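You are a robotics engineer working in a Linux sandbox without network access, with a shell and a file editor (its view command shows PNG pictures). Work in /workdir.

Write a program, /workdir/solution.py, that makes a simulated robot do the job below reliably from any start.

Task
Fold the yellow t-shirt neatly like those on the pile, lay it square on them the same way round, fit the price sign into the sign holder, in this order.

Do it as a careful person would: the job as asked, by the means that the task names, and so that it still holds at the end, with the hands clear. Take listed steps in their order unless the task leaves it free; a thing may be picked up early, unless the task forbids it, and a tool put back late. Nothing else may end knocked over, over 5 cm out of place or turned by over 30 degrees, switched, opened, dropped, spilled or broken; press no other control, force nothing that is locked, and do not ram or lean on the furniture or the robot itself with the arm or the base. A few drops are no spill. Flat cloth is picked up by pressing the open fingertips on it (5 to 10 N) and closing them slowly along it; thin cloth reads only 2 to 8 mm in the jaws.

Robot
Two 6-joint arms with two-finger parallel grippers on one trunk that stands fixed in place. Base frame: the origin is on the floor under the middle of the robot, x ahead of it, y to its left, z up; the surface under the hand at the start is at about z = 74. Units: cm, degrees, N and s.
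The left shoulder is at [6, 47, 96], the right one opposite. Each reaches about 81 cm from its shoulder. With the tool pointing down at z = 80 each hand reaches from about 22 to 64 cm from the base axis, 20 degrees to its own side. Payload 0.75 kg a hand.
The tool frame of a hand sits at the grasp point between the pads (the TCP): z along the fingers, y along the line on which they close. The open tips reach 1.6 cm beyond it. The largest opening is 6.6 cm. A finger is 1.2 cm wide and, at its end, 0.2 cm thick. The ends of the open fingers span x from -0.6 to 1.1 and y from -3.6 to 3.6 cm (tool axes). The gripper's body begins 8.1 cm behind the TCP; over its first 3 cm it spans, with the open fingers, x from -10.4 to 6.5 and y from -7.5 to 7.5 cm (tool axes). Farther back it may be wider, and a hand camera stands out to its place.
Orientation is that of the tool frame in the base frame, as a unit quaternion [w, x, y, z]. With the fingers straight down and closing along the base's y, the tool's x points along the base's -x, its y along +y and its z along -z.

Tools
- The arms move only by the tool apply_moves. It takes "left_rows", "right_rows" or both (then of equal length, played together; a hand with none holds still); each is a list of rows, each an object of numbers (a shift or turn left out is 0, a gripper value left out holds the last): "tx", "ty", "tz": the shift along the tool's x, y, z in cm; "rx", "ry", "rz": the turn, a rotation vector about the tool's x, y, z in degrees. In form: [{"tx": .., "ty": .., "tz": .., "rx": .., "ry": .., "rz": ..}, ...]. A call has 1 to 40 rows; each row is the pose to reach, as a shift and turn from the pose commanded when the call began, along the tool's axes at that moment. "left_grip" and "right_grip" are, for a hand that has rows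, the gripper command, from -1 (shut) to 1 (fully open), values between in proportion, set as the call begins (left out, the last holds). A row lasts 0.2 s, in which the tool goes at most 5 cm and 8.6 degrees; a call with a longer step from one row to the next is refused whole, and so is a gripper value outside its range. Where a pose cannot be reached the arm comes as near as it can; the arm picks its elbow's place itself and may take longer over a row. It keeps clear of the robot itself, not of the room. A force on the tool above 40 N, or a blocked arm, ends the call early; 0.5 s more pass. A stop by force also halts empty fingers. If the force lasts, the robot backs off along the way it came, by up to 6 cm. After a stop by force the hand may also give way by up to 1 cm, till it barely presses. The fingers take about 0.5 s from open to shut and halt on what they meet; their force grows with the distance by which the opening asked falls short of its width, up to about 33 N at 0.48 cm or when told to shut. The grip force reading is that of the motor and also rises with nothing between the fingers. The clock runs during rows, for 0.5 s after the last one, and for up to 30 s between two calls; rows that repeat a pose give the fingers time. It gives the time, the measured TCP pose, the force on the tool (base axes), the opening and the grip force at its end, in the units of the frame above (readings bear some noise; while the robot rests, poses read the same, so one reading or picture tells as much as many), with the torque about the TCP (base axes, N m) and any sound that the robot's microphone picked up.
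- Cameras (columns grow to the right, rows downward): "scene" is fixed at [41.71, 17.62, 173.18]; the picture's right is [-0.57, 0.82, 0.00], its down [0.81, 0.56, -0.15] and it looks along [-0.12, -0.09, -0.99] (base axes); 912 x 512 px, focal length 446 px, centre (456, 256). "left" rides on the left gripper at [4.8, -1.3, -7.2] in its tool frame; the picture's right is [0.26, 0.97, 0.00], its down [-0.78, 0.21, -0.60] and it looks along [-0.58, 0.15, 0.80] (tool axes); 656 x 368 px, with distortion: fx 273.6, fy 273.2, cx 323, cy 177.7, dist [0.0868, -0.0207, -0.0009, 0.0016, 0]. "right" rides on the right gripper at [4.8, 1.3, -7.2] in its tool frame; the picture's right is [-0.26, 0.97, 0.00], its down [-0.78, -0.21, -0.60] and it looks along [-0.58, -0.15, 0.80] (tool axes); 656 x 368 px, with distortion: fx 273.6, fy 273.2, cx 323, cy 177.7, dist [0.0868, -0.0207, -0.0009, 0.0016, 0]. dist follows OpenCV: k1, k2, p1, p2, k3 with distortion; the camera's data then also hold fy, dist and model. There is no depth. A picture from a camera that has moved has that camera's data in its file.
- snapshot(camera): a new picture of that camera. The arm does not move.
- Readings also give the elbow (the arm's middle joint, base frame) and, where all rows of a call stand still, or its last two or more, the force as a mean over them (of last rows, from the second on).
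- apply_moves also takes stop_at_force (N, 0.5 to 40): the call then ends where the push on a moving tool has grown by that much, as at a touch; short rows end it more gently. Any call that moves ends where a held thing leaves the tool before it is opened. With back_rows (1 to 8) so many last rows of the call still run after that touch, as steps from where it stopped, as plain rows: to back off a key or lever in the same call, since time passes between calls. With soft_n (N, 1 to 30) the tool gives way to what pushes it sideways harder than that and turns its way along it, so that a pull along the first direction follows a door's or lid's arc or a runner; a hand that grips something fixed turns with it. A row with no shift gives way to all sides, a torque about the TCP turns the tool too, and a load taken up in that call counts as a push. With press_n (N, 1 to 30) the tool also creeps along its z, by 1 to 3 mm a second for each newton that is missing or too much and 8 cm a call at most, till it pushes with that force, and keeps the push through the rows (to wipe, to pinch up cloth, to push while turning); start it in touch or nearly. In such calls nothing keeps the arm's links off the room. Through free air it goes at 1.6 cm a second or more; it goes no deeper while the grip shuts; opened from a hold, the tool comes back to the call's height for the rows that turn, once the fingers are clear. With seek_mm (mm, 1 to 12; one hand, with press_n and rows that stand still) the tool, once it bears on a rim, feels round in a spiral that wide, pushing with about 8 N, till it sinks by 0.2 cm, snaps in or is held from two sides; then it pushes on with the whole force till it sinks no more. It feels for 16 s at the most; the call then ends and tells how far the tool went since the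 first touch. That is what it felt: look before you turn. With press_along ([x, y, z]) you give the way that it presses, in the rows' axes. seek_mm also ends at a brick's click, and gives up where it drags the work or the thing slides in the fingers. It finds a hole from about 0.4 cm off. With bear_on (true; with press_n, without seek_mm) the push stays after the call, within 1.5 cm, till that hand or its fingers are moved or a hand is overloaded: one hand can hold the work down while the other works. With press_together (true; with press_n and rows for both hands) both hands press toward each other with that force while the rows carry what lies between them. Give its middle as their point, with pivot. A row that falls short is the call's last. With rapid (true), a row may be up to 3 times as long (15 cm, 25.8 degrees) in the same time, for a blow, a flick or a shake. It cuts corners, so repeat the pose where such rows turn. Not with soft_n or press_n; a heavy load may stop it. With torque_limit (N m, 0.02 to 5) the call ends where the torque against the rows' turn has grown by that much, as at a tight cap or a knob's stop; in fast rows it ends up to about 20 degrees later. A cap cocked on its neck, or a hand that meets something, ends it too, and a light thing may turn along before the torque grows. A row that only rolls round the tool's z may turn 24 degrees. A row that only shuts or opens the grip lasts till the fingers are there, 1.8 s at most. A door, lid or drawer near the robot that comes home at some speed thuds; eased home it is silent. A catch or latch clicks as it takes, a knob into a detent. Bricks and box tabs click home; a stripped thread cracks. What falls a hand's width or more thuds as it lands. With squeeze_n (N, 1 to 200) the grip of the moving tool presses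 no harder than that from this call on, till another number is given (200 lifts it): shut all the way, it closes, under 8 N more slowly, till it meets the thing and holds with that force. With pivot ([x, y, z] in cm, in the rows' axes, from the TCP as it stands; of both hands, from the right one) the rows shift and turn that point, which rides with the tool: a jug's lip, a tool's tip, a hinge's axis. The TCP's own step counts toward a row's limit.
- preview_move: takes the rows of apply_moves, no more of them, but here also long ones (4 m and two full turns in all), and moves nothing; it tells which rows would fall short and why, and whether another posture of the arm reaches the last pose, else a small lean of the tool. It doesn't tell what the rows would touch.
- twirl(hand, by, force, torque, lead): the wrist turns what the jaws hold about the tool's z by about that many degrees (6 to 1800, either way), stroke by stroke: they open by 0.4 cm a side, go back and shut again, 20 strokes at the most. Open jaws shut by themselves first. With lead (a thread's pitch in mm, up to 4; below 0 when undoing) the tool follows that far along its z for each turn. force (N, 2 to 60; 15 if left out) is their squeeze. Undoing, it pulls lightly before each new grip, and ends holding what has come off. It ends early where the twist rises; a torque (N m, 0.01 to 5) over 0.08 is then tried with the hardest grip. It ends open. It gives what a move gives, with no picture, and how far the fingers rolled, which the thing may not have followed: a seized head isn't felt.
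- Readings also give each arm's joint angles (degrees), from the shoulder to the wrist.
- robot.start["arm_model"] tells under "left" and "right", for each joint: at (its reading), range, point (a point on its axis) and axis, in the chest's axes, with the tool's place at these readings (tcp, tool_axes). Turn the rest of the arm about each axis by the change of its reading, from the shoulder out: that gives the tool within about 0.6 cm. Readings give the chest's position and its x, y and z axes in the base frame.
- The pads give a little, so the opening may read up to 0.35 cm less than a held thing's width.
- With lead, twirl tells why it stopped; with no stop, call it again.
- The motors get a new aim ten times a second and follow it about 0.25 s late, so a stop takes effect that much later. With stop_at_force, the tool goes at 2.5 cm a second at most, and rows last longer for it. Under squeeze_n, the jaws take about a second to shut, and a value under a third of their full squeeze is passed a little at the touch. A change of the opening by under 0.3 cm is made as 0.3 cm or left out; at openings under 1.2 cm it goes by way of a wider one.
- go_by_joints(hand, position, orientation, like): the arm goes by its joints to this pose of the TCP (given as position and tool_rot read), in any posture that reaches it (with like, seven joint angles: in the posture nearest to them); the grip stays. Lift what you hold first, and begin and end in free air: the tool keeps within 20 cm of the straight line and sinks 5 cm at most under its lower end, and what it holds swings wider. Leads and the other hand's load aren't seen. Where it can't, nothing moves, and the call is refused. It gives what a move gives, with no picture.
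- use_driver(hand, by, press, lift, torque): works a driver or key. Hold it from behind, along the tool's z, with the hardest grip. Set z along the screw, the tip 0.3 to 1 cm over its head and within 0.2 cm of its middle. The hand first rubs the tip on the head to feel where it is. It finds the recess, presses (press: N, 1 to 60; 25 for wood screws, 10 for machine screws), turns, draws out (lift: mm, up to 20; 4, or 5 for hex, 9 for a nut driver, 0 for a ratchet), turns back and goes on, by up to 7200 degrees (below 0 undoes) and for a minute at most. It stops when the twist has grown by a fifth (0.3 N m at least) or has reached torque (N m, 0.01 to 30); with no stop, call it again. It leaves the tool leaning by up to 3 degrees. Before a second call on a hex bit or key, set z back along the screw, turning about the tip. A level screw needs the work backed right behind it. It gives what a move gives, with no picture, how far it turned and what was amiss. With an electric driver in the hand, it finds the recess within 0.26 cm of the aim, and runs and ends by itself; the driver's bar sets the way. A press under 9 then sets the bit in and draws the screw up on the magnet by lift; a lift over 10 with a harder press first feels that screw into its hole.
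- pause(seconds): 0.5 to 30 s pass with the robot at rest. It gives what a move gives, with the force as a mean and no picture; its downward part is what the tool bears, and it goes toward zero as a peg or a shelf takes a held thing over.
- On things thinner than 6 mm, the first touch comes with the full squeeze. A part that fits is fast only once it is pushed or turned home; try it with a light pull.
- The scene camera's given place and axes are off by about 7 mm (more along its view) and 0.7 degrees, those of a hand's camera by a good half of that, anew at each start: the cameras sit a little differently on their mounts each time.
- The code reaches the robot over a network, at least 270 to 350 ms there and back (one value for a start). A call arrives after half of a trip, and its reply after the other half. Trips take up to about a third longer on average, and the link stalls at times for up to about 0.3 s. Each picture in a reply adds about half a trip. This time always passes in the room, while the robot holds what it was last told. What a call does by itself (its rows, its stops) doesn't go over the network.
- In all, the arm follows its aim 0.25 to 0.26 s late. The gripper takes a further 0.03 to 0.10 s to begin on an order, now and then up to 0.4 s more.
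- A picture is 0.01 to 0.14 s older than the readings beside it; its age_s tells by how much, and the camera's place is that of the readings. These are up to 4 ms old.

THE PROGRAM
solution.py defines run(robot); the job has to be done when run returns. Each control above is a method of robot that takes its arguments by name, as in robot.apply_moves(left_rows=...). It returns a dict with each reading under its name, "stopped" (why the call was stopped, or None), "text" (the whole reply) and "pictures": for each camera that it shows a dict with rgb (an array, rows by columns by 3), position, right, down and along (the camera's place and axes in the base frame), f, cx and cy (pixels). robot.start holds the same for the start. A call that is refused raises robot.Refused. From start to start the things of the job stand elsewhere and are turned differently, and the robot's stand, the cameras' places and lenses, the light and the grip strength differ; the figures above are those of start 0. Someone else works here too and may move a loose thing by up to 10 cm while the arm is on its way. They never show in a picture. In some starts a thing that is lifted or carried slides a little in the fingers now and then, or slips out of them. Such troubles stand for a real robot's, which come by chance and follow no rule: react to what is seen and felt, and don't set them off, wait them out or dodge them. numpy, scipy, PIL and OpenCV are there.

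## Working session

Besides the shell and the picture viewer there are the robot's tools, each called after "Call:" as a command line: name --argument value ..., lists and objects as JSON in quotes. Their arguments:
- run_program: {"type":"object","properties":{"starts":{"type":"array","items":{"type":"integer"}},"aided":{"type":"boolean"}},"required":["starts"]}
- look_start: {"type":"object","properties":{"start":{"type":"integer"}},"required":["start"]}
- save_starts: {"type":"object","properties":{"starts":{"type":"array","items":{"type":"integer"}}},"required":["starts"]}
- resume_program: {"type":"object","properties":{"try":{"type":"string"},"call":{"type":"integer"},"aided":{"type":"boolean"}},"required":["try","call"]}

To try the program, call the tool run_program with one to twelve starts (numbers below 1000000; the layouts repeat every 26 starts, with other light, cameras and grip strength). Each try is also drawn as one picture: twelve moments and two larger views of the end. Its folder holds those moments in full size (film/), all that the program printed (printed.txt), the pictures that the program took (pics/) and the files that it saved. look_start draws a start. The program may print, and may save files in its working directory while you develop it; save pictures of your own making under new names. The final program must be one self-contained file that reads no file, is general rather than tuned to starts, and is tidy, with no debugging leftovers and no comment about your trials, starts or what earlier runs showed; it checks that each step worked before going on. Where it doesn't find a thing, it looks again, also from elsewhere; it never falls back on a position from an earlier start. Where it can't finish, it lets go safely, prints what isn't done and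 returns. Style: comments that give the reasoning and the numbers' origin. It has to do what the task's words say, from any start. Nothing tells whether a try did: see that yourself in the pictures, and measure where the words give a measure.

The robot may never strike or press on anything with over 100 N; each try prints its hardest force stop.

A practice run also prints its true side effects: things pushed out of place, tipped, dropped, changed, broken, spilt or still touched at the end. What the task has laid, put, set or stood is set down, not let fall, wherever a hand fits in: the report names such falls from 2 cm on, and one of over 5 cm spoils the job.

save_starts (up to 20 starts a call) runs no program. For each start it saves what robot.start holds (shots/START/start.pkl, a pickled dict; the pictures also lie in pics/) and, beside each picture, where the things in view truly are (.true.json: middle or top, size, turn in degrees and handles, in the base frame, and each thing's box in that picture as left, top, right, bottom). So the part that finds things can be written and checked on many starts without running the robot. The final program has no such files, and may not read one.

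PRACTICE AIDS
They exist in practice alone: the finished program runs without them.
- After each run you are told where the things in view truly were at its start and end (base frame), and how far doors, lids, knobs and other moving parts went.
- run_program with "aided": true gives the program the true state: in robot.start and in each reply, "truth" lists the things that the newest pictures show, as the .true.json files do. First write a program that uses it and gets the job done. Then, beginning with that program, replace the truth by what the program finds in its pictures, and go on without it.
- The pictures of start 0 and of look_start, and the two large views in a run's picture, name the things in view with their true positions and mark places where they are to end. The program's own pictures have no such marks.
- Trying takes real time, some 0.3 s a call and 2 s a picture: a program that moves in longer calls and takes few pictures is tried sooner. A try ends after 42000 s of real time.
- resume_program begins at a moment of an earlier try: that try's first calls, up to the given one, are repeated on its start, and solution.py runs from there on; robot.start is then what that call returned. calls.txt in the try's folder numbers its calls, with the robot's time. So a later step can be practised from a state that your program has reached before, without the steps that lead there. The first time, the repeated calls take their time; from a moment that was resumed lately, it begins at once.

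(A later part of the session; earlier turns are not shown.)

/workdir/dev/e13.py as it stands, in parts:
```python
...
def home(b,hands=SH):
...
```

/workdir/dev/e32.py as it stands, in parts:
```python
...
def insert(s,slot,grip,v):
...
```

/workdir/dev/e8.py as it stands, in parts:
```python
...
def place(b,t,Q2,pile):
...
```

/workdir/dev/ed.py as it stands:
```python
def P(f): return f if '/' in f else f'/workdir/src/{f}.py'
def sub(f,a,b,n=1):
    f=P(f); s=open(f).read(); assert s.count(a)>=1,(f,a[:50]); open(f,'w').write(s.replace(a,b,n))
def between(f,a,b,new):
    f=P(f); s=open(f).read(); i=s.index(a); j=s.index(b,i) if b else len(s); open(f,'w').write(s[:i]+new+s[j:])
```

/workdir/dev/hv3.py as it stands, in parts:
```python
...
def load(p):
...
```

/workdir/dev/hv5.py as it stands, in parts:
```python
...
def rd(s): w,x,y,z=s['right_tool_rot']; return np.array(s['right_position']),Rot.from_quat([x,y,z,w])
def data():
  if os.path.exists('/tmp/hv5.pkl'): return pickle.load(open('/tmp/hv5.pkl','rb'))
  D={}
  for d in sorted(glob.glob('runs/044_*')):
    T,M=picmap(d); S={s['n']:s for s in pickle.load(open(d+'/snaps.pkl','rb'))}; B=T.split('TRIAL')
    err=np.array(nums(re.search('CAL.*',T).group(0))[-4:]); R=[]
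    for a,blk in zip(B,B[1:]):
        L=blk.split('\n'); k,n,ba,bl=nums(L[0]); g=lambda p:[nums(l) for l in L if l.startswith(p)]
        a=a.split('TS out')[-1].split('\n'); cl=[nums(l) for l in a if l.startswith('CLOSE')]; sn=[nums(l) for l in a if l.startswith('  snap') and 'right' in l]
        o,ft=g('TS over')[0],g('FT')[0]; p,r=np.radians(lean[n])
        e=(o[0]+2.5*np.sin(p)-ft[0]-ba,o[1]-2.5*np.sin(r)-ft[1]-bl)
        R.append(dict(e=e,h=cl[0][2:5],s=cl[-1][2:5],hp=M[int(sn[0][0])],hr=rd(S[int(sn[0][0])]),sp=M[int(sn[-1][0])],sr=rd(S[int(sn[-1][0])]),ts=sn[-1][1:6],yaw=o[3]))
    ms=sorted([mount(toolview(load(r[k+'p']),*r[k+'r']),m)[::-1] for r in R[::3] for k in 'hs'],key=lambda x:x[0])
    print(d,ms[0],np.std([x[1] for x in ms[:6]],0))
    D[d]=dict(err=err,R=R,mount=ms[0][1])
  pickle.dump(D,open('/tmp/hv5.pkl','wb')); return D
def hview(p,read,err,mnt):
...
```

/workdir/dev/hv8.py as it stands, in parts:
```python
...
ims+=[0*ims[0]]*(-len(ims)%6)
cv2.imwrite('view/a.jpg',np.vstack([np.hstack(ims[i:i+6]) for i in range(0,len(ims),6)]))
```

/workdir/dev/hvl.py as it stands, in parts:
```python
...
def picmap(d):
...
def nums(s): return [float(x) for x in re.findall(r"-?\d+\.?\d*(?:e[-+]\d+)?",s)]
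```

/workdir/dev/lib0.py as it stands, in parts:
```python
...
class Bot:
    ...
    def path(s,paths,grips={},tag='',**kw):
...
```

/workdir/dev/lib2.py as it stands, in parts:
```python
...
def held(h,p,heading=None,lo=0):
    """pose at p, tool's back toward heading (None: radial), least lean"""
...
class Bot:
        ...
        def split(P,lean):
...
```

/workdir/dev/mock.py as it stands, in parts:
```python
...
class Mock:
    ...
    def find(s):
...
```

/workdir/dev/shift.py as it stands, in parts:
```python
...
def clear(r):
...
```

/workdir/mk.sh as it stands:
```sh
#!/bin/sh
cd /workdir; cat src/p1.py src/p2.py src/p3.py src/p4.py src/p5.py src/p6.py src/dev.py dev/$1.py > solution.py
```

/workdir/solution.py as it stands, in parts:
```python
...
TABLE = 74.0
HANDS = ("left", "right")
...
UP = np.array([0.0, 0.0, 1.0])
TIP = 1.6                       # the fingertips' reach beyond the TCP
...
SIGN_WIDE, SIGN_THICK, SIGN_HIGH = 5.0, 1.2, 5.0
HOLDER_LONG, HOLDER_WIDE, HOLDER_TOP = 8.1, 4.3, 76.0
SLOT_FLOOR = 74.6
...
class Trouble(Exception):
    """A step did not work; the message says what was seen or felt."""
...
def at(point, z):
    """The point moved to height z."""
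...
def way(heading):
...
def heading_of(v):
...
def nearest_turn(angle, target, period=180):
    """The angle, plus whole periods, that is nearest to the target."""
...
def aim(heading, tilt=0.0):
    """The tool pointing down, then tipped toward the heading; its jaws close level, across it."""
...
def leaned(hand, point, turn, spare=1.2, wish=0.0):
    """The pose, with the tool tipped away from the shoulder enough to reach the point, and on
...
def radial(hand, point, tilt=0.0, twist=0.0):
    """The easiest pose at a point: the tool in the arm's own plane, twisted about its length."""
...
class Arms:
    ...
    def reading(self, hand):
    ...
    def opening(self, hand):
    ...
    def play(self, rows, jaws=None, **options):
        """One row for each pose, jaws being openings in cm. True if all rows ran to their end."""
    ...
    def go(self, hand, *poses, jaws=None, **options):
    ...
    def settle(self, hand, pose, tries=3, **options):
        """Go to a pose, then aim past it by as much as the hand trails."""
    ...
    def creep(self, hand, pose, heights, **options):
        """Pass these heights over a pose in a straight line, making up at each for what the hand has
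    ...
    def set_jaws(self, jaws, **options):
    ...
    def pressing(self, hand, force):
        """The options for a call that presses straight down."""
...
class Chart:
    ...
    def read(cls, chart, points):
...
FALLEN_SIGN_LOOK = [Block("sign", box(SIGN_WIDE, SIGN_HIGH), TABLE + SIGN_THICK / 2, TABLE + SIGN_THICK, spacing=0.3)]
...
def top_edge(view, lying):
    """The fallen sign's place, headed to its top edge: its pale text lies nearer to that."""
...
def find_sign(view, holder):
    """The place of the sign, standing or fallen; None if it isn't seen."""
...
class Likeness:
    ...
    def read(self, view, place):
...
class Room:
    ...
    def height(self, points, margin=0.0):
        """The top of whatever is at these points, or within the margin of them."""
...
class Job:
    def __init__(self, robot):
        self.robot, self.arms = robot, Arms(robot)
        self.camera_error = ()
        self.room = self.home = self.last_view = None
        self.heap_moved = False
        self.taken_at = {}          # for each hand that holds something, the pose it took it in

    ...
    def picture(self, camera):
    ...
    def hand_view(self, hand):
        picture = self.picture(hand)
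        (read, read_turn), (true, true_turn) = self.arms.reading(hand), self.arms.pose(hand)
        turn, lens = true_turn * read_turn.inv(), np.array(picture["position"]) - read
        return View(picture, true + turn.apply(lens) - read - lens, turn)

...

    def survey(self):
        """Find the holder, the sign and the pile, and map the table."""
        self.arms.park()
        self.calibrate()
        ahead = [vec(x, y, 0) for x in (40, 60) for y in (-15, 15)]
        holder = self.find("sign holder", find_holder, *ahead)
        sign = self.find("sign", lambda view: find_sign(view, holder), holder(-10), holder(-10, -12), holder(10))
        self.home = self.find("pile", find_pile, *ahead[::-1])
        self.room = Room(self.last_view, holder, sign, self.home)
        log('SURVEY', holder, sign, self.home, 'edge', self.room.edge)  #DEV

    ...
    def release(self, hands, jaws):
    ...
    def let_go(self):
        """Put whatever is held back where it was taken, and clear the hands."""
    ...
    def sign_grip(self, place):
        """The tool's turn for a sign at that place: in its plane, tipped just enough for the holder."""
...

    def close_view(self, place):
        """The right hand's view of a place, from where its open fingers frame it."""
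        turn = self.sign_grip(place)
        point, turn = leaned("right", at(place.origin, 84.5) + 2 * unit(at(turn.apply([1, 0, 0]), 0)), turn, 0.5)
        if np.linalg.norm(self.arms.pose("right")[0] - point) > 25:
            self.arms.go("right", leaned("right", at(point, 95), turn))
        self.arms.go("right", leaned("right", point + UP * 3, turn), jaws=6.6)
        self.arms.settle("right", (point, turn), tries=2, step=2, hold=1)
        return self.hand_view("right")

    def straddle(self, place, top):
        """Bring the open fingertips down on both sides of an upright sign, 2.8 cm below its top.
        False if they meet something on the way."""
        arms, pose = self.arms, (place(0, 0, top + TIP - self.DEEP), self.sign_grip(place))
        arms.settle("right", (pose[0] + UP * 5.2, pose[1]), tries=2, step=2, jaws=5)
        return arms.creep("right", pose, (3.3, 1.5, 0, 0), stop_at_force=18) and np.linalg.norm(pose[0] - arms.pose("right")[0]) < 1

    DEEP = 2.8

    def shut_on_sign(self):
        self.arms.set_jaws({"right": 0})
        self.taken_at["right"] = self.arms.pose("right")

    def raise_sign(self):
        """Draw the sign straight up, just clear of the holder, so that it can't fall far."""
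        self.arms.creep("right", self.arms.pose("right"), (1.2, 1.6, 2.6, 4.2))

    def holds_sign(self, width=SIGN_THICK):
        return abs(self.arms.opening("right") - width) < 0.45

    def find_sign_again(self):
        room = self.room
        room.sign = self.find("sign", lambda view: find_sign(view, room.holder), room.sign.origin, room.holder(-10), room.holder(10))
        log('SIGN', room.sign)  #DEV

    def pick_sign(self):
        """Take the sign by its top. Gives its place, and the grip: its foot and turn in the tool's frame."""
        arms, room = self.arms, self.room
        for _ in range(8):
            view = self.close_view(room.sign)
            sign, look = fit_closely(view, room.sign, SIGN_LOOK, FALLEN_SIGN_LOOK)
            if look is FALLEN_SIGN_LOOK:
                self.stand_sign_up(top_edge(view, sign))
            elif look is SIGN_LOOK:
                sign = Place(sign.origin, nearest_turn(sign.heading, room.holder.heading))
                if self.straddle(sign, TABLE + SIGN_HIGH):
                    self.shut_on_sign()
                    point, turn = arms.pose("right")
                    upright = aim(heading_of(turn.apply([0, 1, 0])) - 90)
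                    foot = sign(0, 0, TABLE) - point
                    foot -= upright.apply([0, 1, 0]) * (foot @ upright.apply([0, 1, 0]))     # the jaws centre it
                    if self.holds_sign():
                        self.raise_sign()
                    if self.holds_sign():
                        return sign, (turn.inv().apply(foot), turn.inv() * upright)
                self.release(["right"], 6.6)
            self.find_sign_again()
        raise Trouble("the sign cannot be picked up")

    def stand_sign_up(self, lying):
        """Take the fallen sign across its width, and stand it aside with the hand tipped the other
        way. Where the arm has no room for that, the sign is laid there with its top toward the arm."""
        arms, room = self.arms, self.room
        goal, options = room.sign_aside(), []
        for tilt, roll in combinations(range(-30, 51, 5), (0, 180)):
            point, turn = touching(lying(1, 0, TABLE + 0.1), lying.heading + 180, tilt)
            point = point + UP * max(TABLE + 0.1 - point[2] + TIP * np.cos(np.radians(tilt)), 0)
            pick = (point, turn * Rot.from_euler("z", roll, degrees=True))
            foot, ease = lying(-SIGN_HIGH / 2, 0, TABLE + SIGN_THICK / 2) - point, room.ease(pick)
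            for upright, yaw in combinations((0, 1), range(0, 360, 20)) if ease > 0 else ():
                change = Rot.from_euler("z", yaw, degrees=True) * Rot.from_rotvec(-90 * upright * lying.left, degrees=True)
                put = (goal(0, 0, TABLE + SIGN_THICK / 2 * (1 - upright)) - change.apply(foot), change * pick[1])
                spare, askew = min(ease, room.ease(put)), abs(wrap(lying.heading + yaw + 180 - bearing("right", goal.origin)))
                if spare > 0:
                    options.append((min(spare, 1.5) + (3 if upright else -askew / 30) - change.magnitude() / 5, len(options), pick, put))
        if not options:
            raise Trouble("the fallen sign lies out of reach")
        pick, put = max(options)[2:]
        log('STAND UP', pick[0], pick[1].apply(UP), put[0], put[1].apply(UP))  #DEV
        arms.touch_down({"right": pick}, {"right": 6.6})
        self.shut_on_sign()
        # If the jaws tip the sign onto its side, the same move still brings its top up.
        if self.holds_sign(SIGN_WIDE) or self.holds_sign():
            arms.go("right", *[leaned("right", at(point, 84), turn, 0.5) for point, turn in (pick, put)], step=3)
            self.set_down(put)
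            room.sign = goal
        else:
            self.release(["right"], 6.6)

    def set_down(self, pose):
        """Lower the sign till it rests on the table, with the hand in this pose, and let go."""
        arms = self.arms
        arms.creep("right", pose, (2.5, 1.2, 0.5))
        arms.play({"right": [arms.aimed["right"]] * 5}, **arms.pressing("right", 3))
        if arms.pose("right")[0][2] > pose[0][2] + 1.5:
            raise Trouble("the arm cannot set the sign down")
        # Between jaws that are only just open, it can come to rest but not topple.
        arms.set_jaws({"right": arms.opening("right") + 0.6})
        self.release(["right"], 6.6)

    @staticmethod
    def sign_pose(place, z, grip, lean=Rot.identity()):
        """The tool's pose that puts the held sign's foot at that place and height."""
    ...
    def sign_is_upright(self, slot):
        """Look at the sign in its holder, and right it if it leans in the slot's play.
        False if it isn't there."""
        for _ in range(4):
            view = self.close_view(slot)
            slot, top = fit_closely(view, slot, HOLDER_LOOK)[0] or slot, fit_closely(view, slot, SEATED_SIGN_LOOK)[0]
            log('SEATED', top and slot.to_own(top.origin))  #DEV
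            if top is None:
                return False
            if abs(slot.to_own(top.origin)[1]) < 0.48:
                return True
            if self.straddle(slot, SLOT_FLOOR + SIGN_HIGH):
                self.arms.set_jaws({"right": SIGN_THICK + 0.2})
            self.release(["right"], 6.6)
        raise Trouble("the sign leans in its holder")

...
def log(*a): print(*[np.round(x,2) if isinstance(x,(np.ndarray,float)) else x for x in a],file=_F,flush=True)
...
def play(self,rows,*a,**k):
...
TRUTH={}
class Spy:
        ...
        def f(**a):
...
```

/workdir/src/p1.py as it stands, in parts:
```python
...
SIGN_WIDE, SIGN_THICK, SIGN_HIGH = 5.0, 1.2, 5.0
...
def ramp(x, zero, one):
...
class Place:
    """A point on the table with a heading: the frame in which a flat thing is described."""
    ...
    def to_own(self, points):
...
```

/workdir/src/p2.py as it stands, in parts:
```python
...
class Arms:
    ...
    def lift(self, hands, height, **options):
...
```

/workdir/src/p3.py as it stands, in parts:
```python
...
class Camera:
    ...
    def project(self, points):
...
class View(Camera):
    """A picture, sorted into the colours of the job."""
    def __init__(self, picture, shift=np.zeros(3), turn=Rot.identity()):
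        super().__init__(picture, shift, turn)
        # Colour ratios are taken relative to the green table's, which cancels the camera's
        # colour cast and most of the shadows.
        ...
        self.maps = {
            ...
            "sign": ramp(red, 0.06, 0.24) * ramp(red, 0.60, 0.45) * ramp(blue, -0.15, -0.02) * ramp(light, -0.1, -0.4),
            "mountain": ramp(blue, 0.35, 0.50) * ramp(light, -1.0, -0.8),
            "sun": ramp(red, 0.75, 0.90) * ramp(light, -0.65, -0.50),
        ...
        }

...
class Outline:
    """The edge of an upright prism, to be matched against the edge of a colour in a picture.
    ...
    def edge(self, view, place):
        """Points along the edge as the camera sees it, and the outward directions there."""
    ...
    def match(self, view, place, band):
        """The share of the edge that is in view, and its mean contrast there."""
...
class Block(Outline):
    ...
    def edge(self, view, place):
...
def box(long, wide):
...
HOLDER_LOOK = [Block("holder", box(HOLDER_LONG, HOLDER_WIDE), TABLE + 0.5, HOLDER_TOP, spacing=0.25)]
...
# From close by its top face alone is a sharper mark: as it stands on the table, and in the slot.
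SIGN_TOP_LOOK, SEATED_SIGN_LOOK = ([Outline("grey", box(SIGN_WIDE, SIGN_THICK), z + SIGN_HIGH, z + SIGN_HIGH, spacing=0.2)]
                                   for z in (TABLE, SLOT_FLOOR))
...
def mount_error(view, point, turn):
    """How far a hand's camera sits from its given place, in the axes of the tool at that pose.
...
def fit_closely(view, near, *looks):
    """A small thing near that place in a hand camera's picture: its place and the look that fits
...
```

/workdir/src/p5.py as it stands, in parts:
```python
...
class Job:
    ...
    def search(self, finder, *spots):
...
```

```bash
cd /workdir; cat > /tmp/e.py <<'E'
import sys; sys.path.insert(0,'dev')
from ed import *
sub('p3','''            "mountain": ramp''','''            "sign top": neutral * ramp(red - blue, 0.42, 0.26),     # it may glare as bright as the table
            "mountain": ramp''')
sub('p3','Outline("grey", box(SIGN_WIDE','Outline("sign top", box(SIGN_WIDE')
E
python3 /tmp/e.py; cat > dev/hv9.py <<'E'
import sys,os; sys.path.insert(0,'dev')
from hv5 import *
ims=[]
for d in sorted(glob.glob('runs/043_*')):
    T,M=picmap(d); S={s['n']:s for s in pickle.load(open(d+'/snaps.pkl','rb'))}; err=np.array(nums(re.search('CAL.*',T).group(0))[-4:])
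    for blk in T.split('SEATED')[:-1]:
        sn=nums([l for l in blk.split('\n') if l.startswith('  snap')][-1]); n=int(sn[0]); cl=nums([l for l in blk.split('\n') if l.startswith('CLOSE')][-2])
        mt=mount_error(View(load(M[n])),*rd(S[n])); v=hview(M[n],rd(S[n]),err,np.zeros(3) if mt is None else mt)
        h=fit_closely(v,Place(cl[2:4],cl[4]),HOLDER_LOOK)[0]; t=fit_closely(v,h,SEATED_SIGN_LOOK)[0]; H=nums(re.search('SURVEY.*',T).group(0))
        print(d,mt,sn[1:6],h.to_own(t.origin),SEATED_SIGN_LOOK[0].match(v,t,.3)[1],HOLDER_LOOK[0].match(v,h,.3)[1])
        im=(255*(cv2.imread(M[n])/255)**.6).astype(np.uint8); g=cv2.cvtColor((255*v.maps['sign top']).astype(np.uint8),8); cv2.putText(im,d[14:],(200,25),0,0.8,(255,255,255),2)
        for p in v.project(SEATED_SIGN_LOOK[0].edge(v,t)[0]): cv2.circle(g,tuple(p.round().astype(int).tolist()),1,(0,0,255),-1)
        ims.append(np.vstack([im[:240,200:480],g[:240,200:480]]))
ims+=[0*ims[0]]*(-len(ims)%6)
cv2.imwrite('view/a.jpg',np.vstack([np.hstack(ims[i:i+6]) for i in range(0,len(ims),6)]))
E
python3 dev/hv9.py
```

```text
runs/043_start157 [ 0.58 -0.   -0.03] [38.4, -4.2, 77.1, -90.0, 0.0] [-0.2  0.2  0. ] 0.8037036 0.7539939
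runs/043_start158 [ 0.61  0.46 -1.26] [33.4, -19.1, 77.1, -90.0, 0.0] [-0.33  0.18  0.  ] 0.717926 0.6992132
runs/043_start160 [-0.57 -0.03  0.5 ] [38.4, 5.8, 77.1, -90.0, 0.0] [-0.23  0.3   0.  ] 0.67045474 0.4691147
runs/043_start161 None [38.5, 0.9, 77.1, -91.0, 0.0] [-0.   -0.06  0.  ] 0.71347415 0.8106974
runs/043_start169 [ 0.36 -0.38 -0.42] [38.0, -4.2, 77.1, -90.0, 16.0] [-0.37  1.09  0.  ] 0.59743834 0.56962204
runs/043_start169 [ 0.38 -0.38 -0.44] [38.5, -4.2, 77.1, -90.0, 0.0] [-0.26 -0.04  0.  ] 0.7603961 0.69731796
runs/043_start173 [-0.16 -0.06  0.23] [43.4, -4.2, 77.1, -90.0, 0.0] [-0.14 -0.05  0.  ] 0.71905416 0.6277122
runs/043_start174 [-0.1   0.31 -0.07] [43.4, 0.9, 77.1, -90.0, 0.0] [-0.3   0.14  0.  ] 0.6814446 0.5601644
runs/043_start175 [ 0.08  0.14 -0.38] [38.4, -14.0, 77.1, -90.0, 0.0] [-0.14  0.2   0.  ] 0.7385461 0.76517826
runs/043_start180 [ 0.22  0.52 -0.47] [33.4, 0.9, 77.1, -90.0, 0.0] [-0.22  0.2   0.  ] 0.7301198 0.57519525
runs/043_start181 [ 0.15 -0.12  0.51] [43.5, -4.1, 77.1, -90.0, 0.0] [-0.08 -0.08  0.  ] 0.6801327 0.72037226
runs/043_start199 [ 0.23  0.08 -0.07] [43.5, -4.1, 77.1, -92.0, 0.0] [ 0.09 -0.16  0.  ] 0.70919466 0.6774417
```

View /workdir/view/a.jpg

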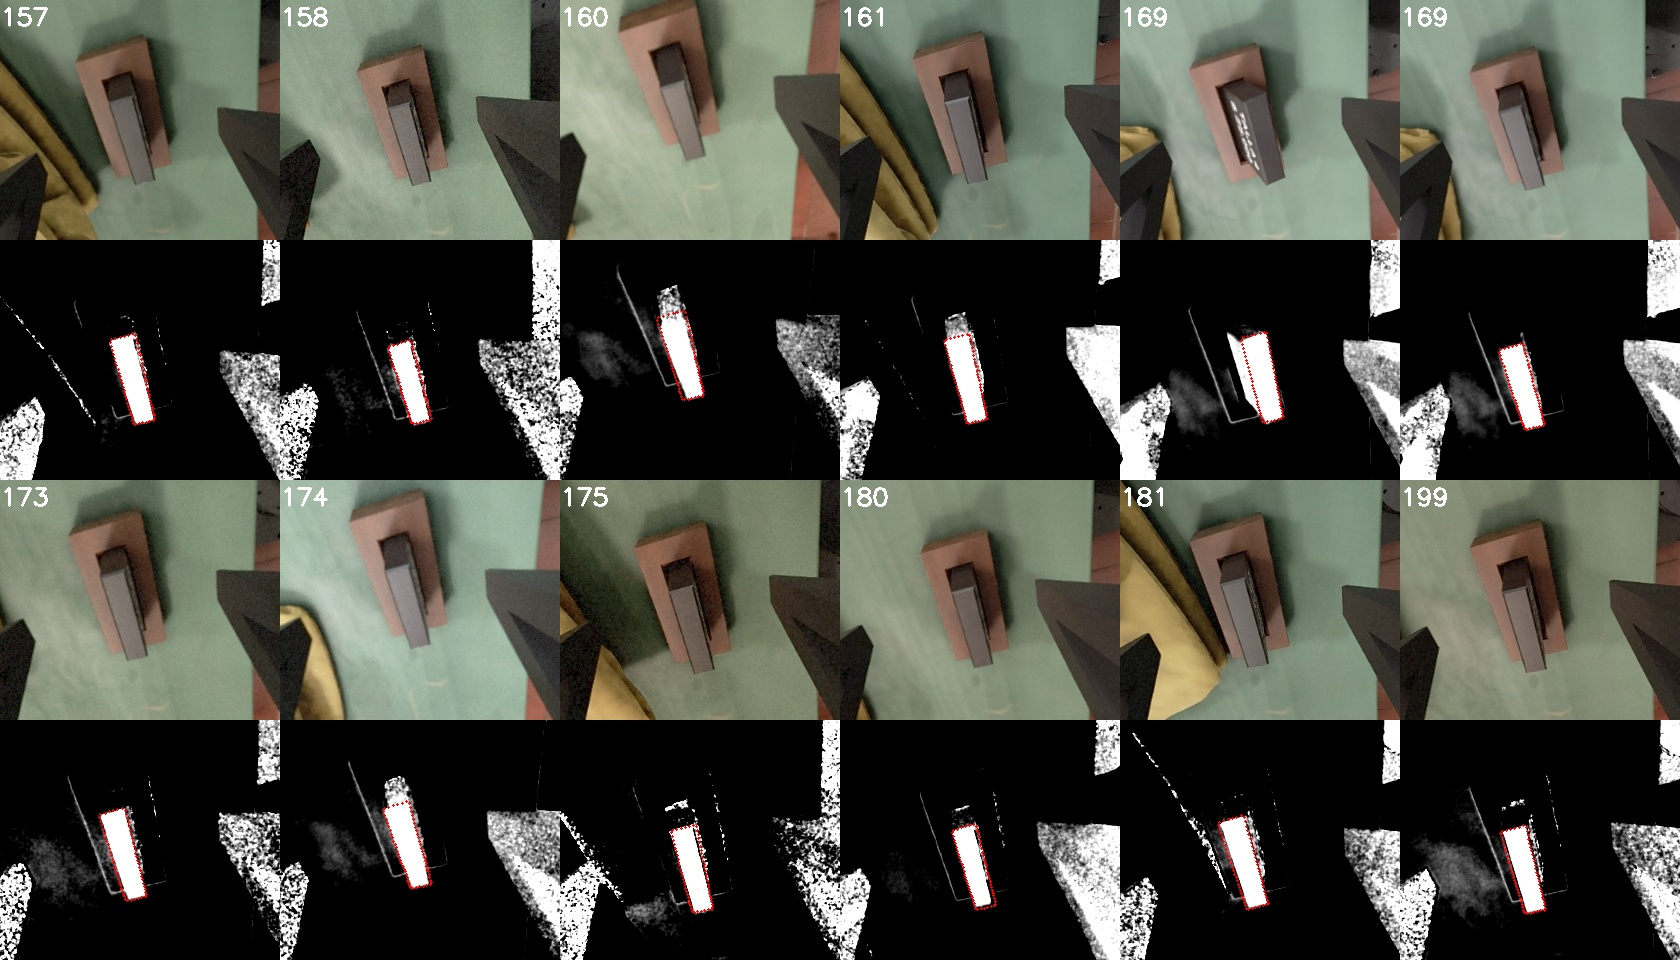

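```bash
cd /workdir; cat > /tmp/e.py <<'E'
import sys; sys.path.insert(0,'dev')
from ed import *
sub('p5','''        self.camera_error = ()
''','''        self.camera_error = ()
        self.mounts = {hand: np.zeros(3) for hand in HANDS}      # the hand cameras' errors
''')
sub('p5','return View(picture, true + turn.apply(lens) - read - lens, turn)','return View(picture, true + turn.apply(lens) + true_turn.apply(self.mounts[hand]) - read - lens, turn)')
sub('p5','''    def survey(self):''','''    def calibrate_hand_camera(self, hand, *spots):
        """Show a hand's camera its own open fingers, with the table behind them."""
        for spot in spots:
            self.arms.go(hand, radial(hand, at(spot, 93)), jaws=6.6, hold=2)
            error = mount_error(View(self.picture(hand)), *self.arms.reading(hand))
            if error is not None:
                self.mounts[hand] = error
                return

    def survey(self):''')
sub('p5','''        log('SURVEY',''','''        self.calibrate_hand_camera("right", holder(-8, -3), holder(-14, -8), holder(0, 0), holder(-14, 0))
        log('SURVEY',''')
between('p6','    def close_view','    def stand_sign_up','''    def close_view(self, place):
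        """The right hand's view of a place, from where its open fingers frame it."""
        turn = self.sign_grip(place)
        back = 2 + 3 * np.linalg.norm(turn.apply(UP)[:2])         # a tipped hand looks farther ahead
        point, turn = leaned("right", place(-back, 0, 84.5), turn, 0.5)
        if np.linalg.norm(self.arms.pose("right")[0] - point) > 25:
            self.arms.go("right", leaned("right", at(point, 95), turn))
        self.arms.go("right", leaned("right", point + UP * 3, turn), jaws=6.6)
        self.arms.settle("right", (point, turn), tries=2, step=2, hold=1)
        return self.hand_view("right")

    def straddle(self, place, floor):
        """Bring the open fingertips down on both sides of a sign that stands on that floor, to
        half its height. False if they meet something on the way."""
        arms, pose = self.arms, (place(0, 0, floor + SIGN_HIGH / 2 + TIP), self.sign_grip(place))
        arms.settle("right", (pose[0] + UP * 5, pose[1]), tries=2, step=2, jaws=4.5)
        return arms.creep("right", pose, (3.3, 1.5, 0, 0), stop_at_force=18) and np.linalg.norm(pose[0] - arms.pose("right")[0]) < 1

    def shut_on_sign(self):
        self.arms.set_jaws({"right": 0})
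        self.taken_at["right"] = self.arms.pose("right")

    def rise(self):
        """Draw the hand straight up, by just enough to clear the sign or the holder."""
        self.arms.creep("right", self.arms.pose("right"), (1.2, 1.6, 2.6, 4.2))

    def leave_sign(self):
        """Open the jaws a little, so that the sign comes to rest but can't topple. Then clear it."""
        arms = self.arms
        for more in (0.6, 2.5):
            arms.set_jaws({"right": arms.opening("right") + more})
        self.rise()
        self.taken_at.clear()

    def holds_sign(self, width=SIGN_THICK):
        return abs(self.arms.opening("right") - width) < 0.45

    def find_sign_again(self):
        room = self.room
        room.sign = self.find("sign", lambda view: find_sign(view, room.holder), room.sign.origin, room.holder(-10), room.holder(10))
        log('SIGN', room.sign)  #DEV

    def take_sign(self, sign, floor):
        """Lift the sign that stands there. Gives the grip: its foot and turn in the tool's frame;
        None if it isn't held."""
        if self.straddle(sign, floor):
            self.shut_on_sign()
            point, turn = self.arms.pose("right")
            upright = aim(heading_of(turn.apply([0, 1, 0])) - 90)
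            foot = sign(0, 0, floor) - point
            foot -= upright.apply([0, 1, 0]) * (foot @ upright.apply([0, 1, 0]))     # the jaws centre it
            if self.holds_sign():
                self.rise()
            if self.holds_sign():
                return turn.inv().apply(foot), turn.inv() * upright
        self.leave_sign()
        return None

    def pick_sign(self):
        """Take the sign from the table by its top. Gives its place and the grip."""
        room = self.room
        for _ in range(8):
            view = self.close_view(room.sign)
            sign, look = fit_closely(view, room.sign, SIGN_TOP_LOOK, FALLEN_SIGN_LOOK)
            if look is FALLEN_SIGN_LOOK:
                self.stand_sign_up(top_edge(view, sign))
            elif look is SIGN_TOP_LOOK:
                sign = Place(sign.origin, nearest_turn(sign.heading, room.holder.heading))
                grip = self.take_sign(sign, TABLE)
                if grip:
                    return sign, grip
            self.find_sign_again()
        raise Trouble("the sign cannot be picked up")

''')
sub('p6','''        # Between jaws that are only just open, it can come to rest but not topple.
        arms.set_jaws({"right": arms.opening("right") + 0.6})
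        self.release(["right"], 6.6)
''','''        self.leave_sign()
''')
sub('p6','self.raise_sign()','self.rise()')
sub('p6','self.straddle(slot, SLOT_FLOOR + SIGN_HIGH)','self.straddle(slot, SLOT_FLOOR)')
E
python3 /tmp/e.py; cat > dev/e33.py <<'E'

Job.inspect=lambda s:None
Job.peek=lambda s:None
CROSS=[(0,0.6),(0,-0.6),(0.6,0),(-0.6,0),(0.6,0.6),(0.6,-0.6),(-0.6,-0.6),(-0.6,0.6)]
# pitch, roll, start(ahead,left), press, strokes (None = seek)
V=[(0,0,(0,0),3,None),
   (0,8,(0,-0.15),3,None),
   (4,7,(0.15,-0.25),3,[(0.15,0.5),(-0.5,0.15),(0.5,0),(0,-0.6),(-0.8,0.3)]),
   (7,10,(0.25,-0.3),3,[(0.25,0.5),(-0.5,0.15),(0.5,0),(0,-0.6),(-0.8,0.3)]),
   (0,0,(0,0),3,CROSS),
   (0,10,(0,-0.2),3,[(0,0.5),(0.6,0.1),(-0.6,0.1),(0,-0.5),(0.9,0.3),(-0.9,0.3)])]
def true_sign(s,tag):
    s.picture('right'); t=TRUTH['price sign'][0]; H=s.H
    log('TS',tag,H.to_own(np.array(t['centre'])),t['yaw'],t['tilt'])
def insert(s,slot,grip,v):
    arms=s.arms; pitch,roll,start,press,strokes=v
    lean=Rot.from_rotvec(-(pitch*slot.left+roll*slot.ahead),degrees=True)
    def pose(ahead,left,z): return s.sign_pose(Place(slot(ahead,left),slot.heading),z,grip,lean)
    def foot(tag):
        p,t=arms.pose('right'); f=slot.to_own(p+t.apply(grip[0])); log('FT',tag,*f); return f[2]
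    low=2.5*np.sin(np.radians(pitch))+0.6*np.sin(np.radians(roll))
    arms.go('right',pose(*start,HOLDER_TOP+4),step=3)
    arms.creep('right',pose(*start,HOLDER_TOP+low),(2.5,1.4,0.6,0.1,-0.3))
    foot('over'); true_sign(s,'over')
    arms.play({'right':[arms.aimed['right']]*10},**arms.pressing('right',press)); z=foot('down')
    if strokes is None:
        if z>75.35: arms.play({'right':[arms.aimed['right']]*8},seek_mm=5,**arms.pressing('right',4)); z=foot('seek')
    else:
        for ahead,left in strokes:
            if z<75.35: break
            point,turn=pose(ahead,left,0)
            arms.go('right',(at(point,arms.aimed['right'][0][2]),turn),step=0.15,hold=5,**arms.pressing('right',press)); z=foot('s')
    arms.play({'right':[arms.aimed['right']]*8},soft_n=1)
    true_sign(s,'end'); return z
def main(robot):
    s=Job(robot); s.survey(); room=s.room; arms=s.arms
    h=[v for k,v in TRUTH.items() if 'holder' in k][0][0]; log(h); s.H=Place(np.array(h.get('centre') or h.get('top')),90)
    seed=int(abs(s.home.origin[0]*1000)); rng=np.random.default_rng(seed)
    for k in range(18):
        n=(seed+k)%len(V); bias=rng.uniform(-1,1,2)*0.2
        try:
            slot=fit_closely(s.close_view(room.holder),room.holder,HOLDER_LOOK)[0] or room.holder
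            sign,grip=s.pick_sign()
            if k==0: home=sign
            log('TRIAL',k,n,bias)
            if insert(s,Place(slot(*bias),slot.heading),grip,V[n])<75.6:
                s.leave_sign(); view=s.close_view(slot); true_sign(s,'free')
                slot=fit_closely(view,slot,HOLDER_LOOK)[0] or slot; top=fit_closely(view,slot,SEATED_SIGN_LOOK)[0]
                log('SEATED',top and slot.to_own(top.origin))
                grip=top and s.take_sign(top,SLOT_FLOOR)
            else: s.rise()
            if grip:
                true_sign(s,'out'); arms.go('right',s.sign_pose(home,HOLDER_TOP+4,grip),step=3)
            if grip and s.holds_sign(): s.set_down(s.sign_pose(home,TABLE,grip)); room.sign=home
            else: log('LOST'); s.release(['right'],6.6); s.find_sign_again()
        except Trouble as e:
            log('TROUBLE',e); s.let_go(); break
E
./mk.sh e33; python3 -c "import ast;ast.parse(open('solution.py').read())"; cat dev/mock.py; ls dev | tr '\n' ' '
```

```text
"""kinematic dry run of solution.py: catches code errors and over-long rows"""
import sys,os,json,pickle,runpy,copy,numpy as np
from scipy.spatial.transform import Rotation as Rot
class Refused(Exception): pass
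class Mock:
    Refused=Refused
    def __init__(s,n):
        s.start=pickle.load(open(f'/workdir/shots/{n}/start.pkl','rb')); T={}
        for c in ('scene','left','right'):
            for t in json.load(open(f'/workdir/shots/{n}/pics/000_{c}.true.json'))['things']: T[(t['name'],str(t.get('centre')))]=t
        import glob; sys.path.insert(0,'/workdir/dev'); from tops import load
        for d in sorted(glob.glob(f'/workdir/runs/0[2-9][0-9]_start{n}')):
            F=sorted(glob.glob(d+'/pics/*_scene.png'))
            if int(d.split('/')[-1][:3]) in (23,24,25,26) and len(F)>1: s.start['pictures']['scene']=load(F[1])
        s.start['truth']=list(T.values()); s.st={k:v for k,v in s.start.items() if k not in('pictures','arm_model')}; s.st['text']=''
    def apply_moves(s,**k):
        st=s.st=dict(s.st); f=3 if k.get('rapid') else 1; L=set()
        for h in('left','right'):
            if h+'_rows' not in k: continue
            rows=k[h+'_rows']; assert 1<=len(rows)<=40; L.add(len(rows))
            q=st[h+'_tool_rot']; R=Rot.from_quat([*q[1:],q[0]]); t0=np.zeros(3); r0=Rot.identity()
            for r in rows:
                t=np.array([r.get(a,0) for a in('tx','ty','tz')]); rr=Rot.from_rotvec([r.get(a,0) for a in('rx','ry','rz')],degrees=True)
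                assert np.linalg.norm(t-t0)<=5*f+1e-3,('step',h,t-t0); assert np.degrees((r0.inv()*rr).magnitude())<=8.6*f+1e-3,('turn',h,np.degrees((r0.inv()*rr).magnitude()))
                t0,r0=t,rr
            st[h+'_position']=np.round(np.array(st[h+'_position'])+R.apply(t0),2).tolist(); q=(R*r0).as_quat(); st[h+'_tool_rot']=[q[3],*q[:3]]
            if h+'_grip' in k: assert -1<=k[h+'_grip']<=1; st[h+'_opening']=round(max(1.0,(k[h+'_grip']+1)*3.3),2); st[h+'_grip_force']=20*(k[h+'_grip']<-.99)
        assert len(L)==1; st['clock']=round(st['clock']+L.pop()*.2+.9,1)
        return dict(st,pictures={})
    def snapshot(s,camera): return dict(s.st,pictures={camera:s.start['pictures'][camera]})
    def go_by_joints(s,hand,position,orientation,like):
        s.st=dict(s.st); s.st[hand+'_position']=position; s.st[hand+'_tool_rot']=orientation; return dict(s.st,pictures={})
    def pause(s,seconds): return dict(s.st,pictures={})
def patch(G):
    Job,Place,fp=G['Job'],G['Place'],G['find_pile']
    G['find_flat']=lambda v,g:g; G['find_doubled']=lambda v,g:g
    G['find_pile']=lambda v,near=None: near or fp(v); G['Likeness'].find=lambda s,v,near: near; G['fit_closely']=lambda v,p,*l:(p,l[0])
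    sh,fs=Job.slide_heap,Job.find_shirt
    def slide(s,m,sp,goal):
        cloth=s.find_shirt(); sh(s,m,sp,goal); r,l=sp['right'],sp['left']; s.fake=goal+Rot.from_euler('z',-100-G['heading_of'](r-l),degrees=True).apply(cloth-r)
    def find(s):
        if hasattr(s,'fake'): s.look_again(); return s.fake
        s.look_again(); return G['loose_cloth'](s.last_view,s.home)
    Job.slide_heap,Job.find_shirt=slide,find; Job.calibrate=lambda s:None; Job.disturbed=lambda s:False
if __name__=='__main__':
    os.makedirs('/tmp/mock',exist_ok=True); os.chdir('/tmp/mock')
    for n in sys.argv[1:]:
        m=Mock(int(n)); G={}; exec(compile(open('/workdir/solution.py').read(),'solution.py','exec'),G); patch(G); G['run'](m)
        print(n,'ok',m.st['clock'],[l.strip() for l in open('log.txt') if 'REACH' in l or 'Error' in l or 'GAP' in l] if os.path.exists('log.txt') else '')
cf.py chain.py clr.py clr2.py clr3.py clr4.py clr5.py clr6.py colors.py cover.py cv.py cv2t.py d129.py dbl.py dh.py dq.py dq2.py dv.py e1.py e10.py e11.py e12.py e13.py e14.py e15.py e16.py e17.py e18.py e19.py e2.py e20.py e21.py e22.py e23.py e24.py e25.py e26.py e27.py e28.py e29.py e3.py e30.py e31.py e32.py e33.py e4.py e5.py e6.py e7.py e8.py e9.py ed.py ex.py far.py fc.py fitclear.py fl.py fp.py fq.py geo.py gs.py hang.py heaps.py hf.py hl.py hp.py hv.py hv2.py hv3.py hv4.py hv5.py hv6.py hv7.py hv8.py hv9.py hvl.py lay.py lib0.py lib1.py lib2.py lint.py lk.py mock.py mont.py np.py pin.py pk.py plan.py plantest.py pm.py pt2.py pt3.py pt4.py pt5.py reach.py rl.py rows.py s44.py s44b.py shift.py shift2.py shift3.py show.py si.py side.py sp.py sz.py tag.py tops.py un.py v1.py v10.py v11.py v12.py v13.py v14.py v15.py v16.py v17.py v18.py v19.py v2.py v20.py v3.py v4.py v5.py v6.py v7.py v8.py v9.py 
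```

```bash
cd /workdir; python3 - <<'E'
import sys; sys.path.insert(0,'dev')
from ed import *
sub('p6','''        self.rise()
        self.taken_at.clear()
''','''        self.rise()
        arms.lift(["right"], 4)
        self.taken_at.clear()
''')
E
./mk.sh e33; rm -f /tmp/mock/log.txt; timeout 300 python3 dev/mock.py 19 | cut -c1-400; grep -c TRIAL /tmp/mock/log.txt; grep "MOUNT\|TROUBLE" /tmp/mock/log.txt
```

```text
19 ok 1292.8 []
18
MOUNT [-0.95 -6.24  4.2 ] [0.15 0.12]
MOUNT [-1.43 -1.25 -2.39] [0.12 0.26]
MOUNT [-0.73  0.98 -1.58] [0.16 0.  ]
MOUNT [1.29 1.22 0.87] [0.   0.15]
```

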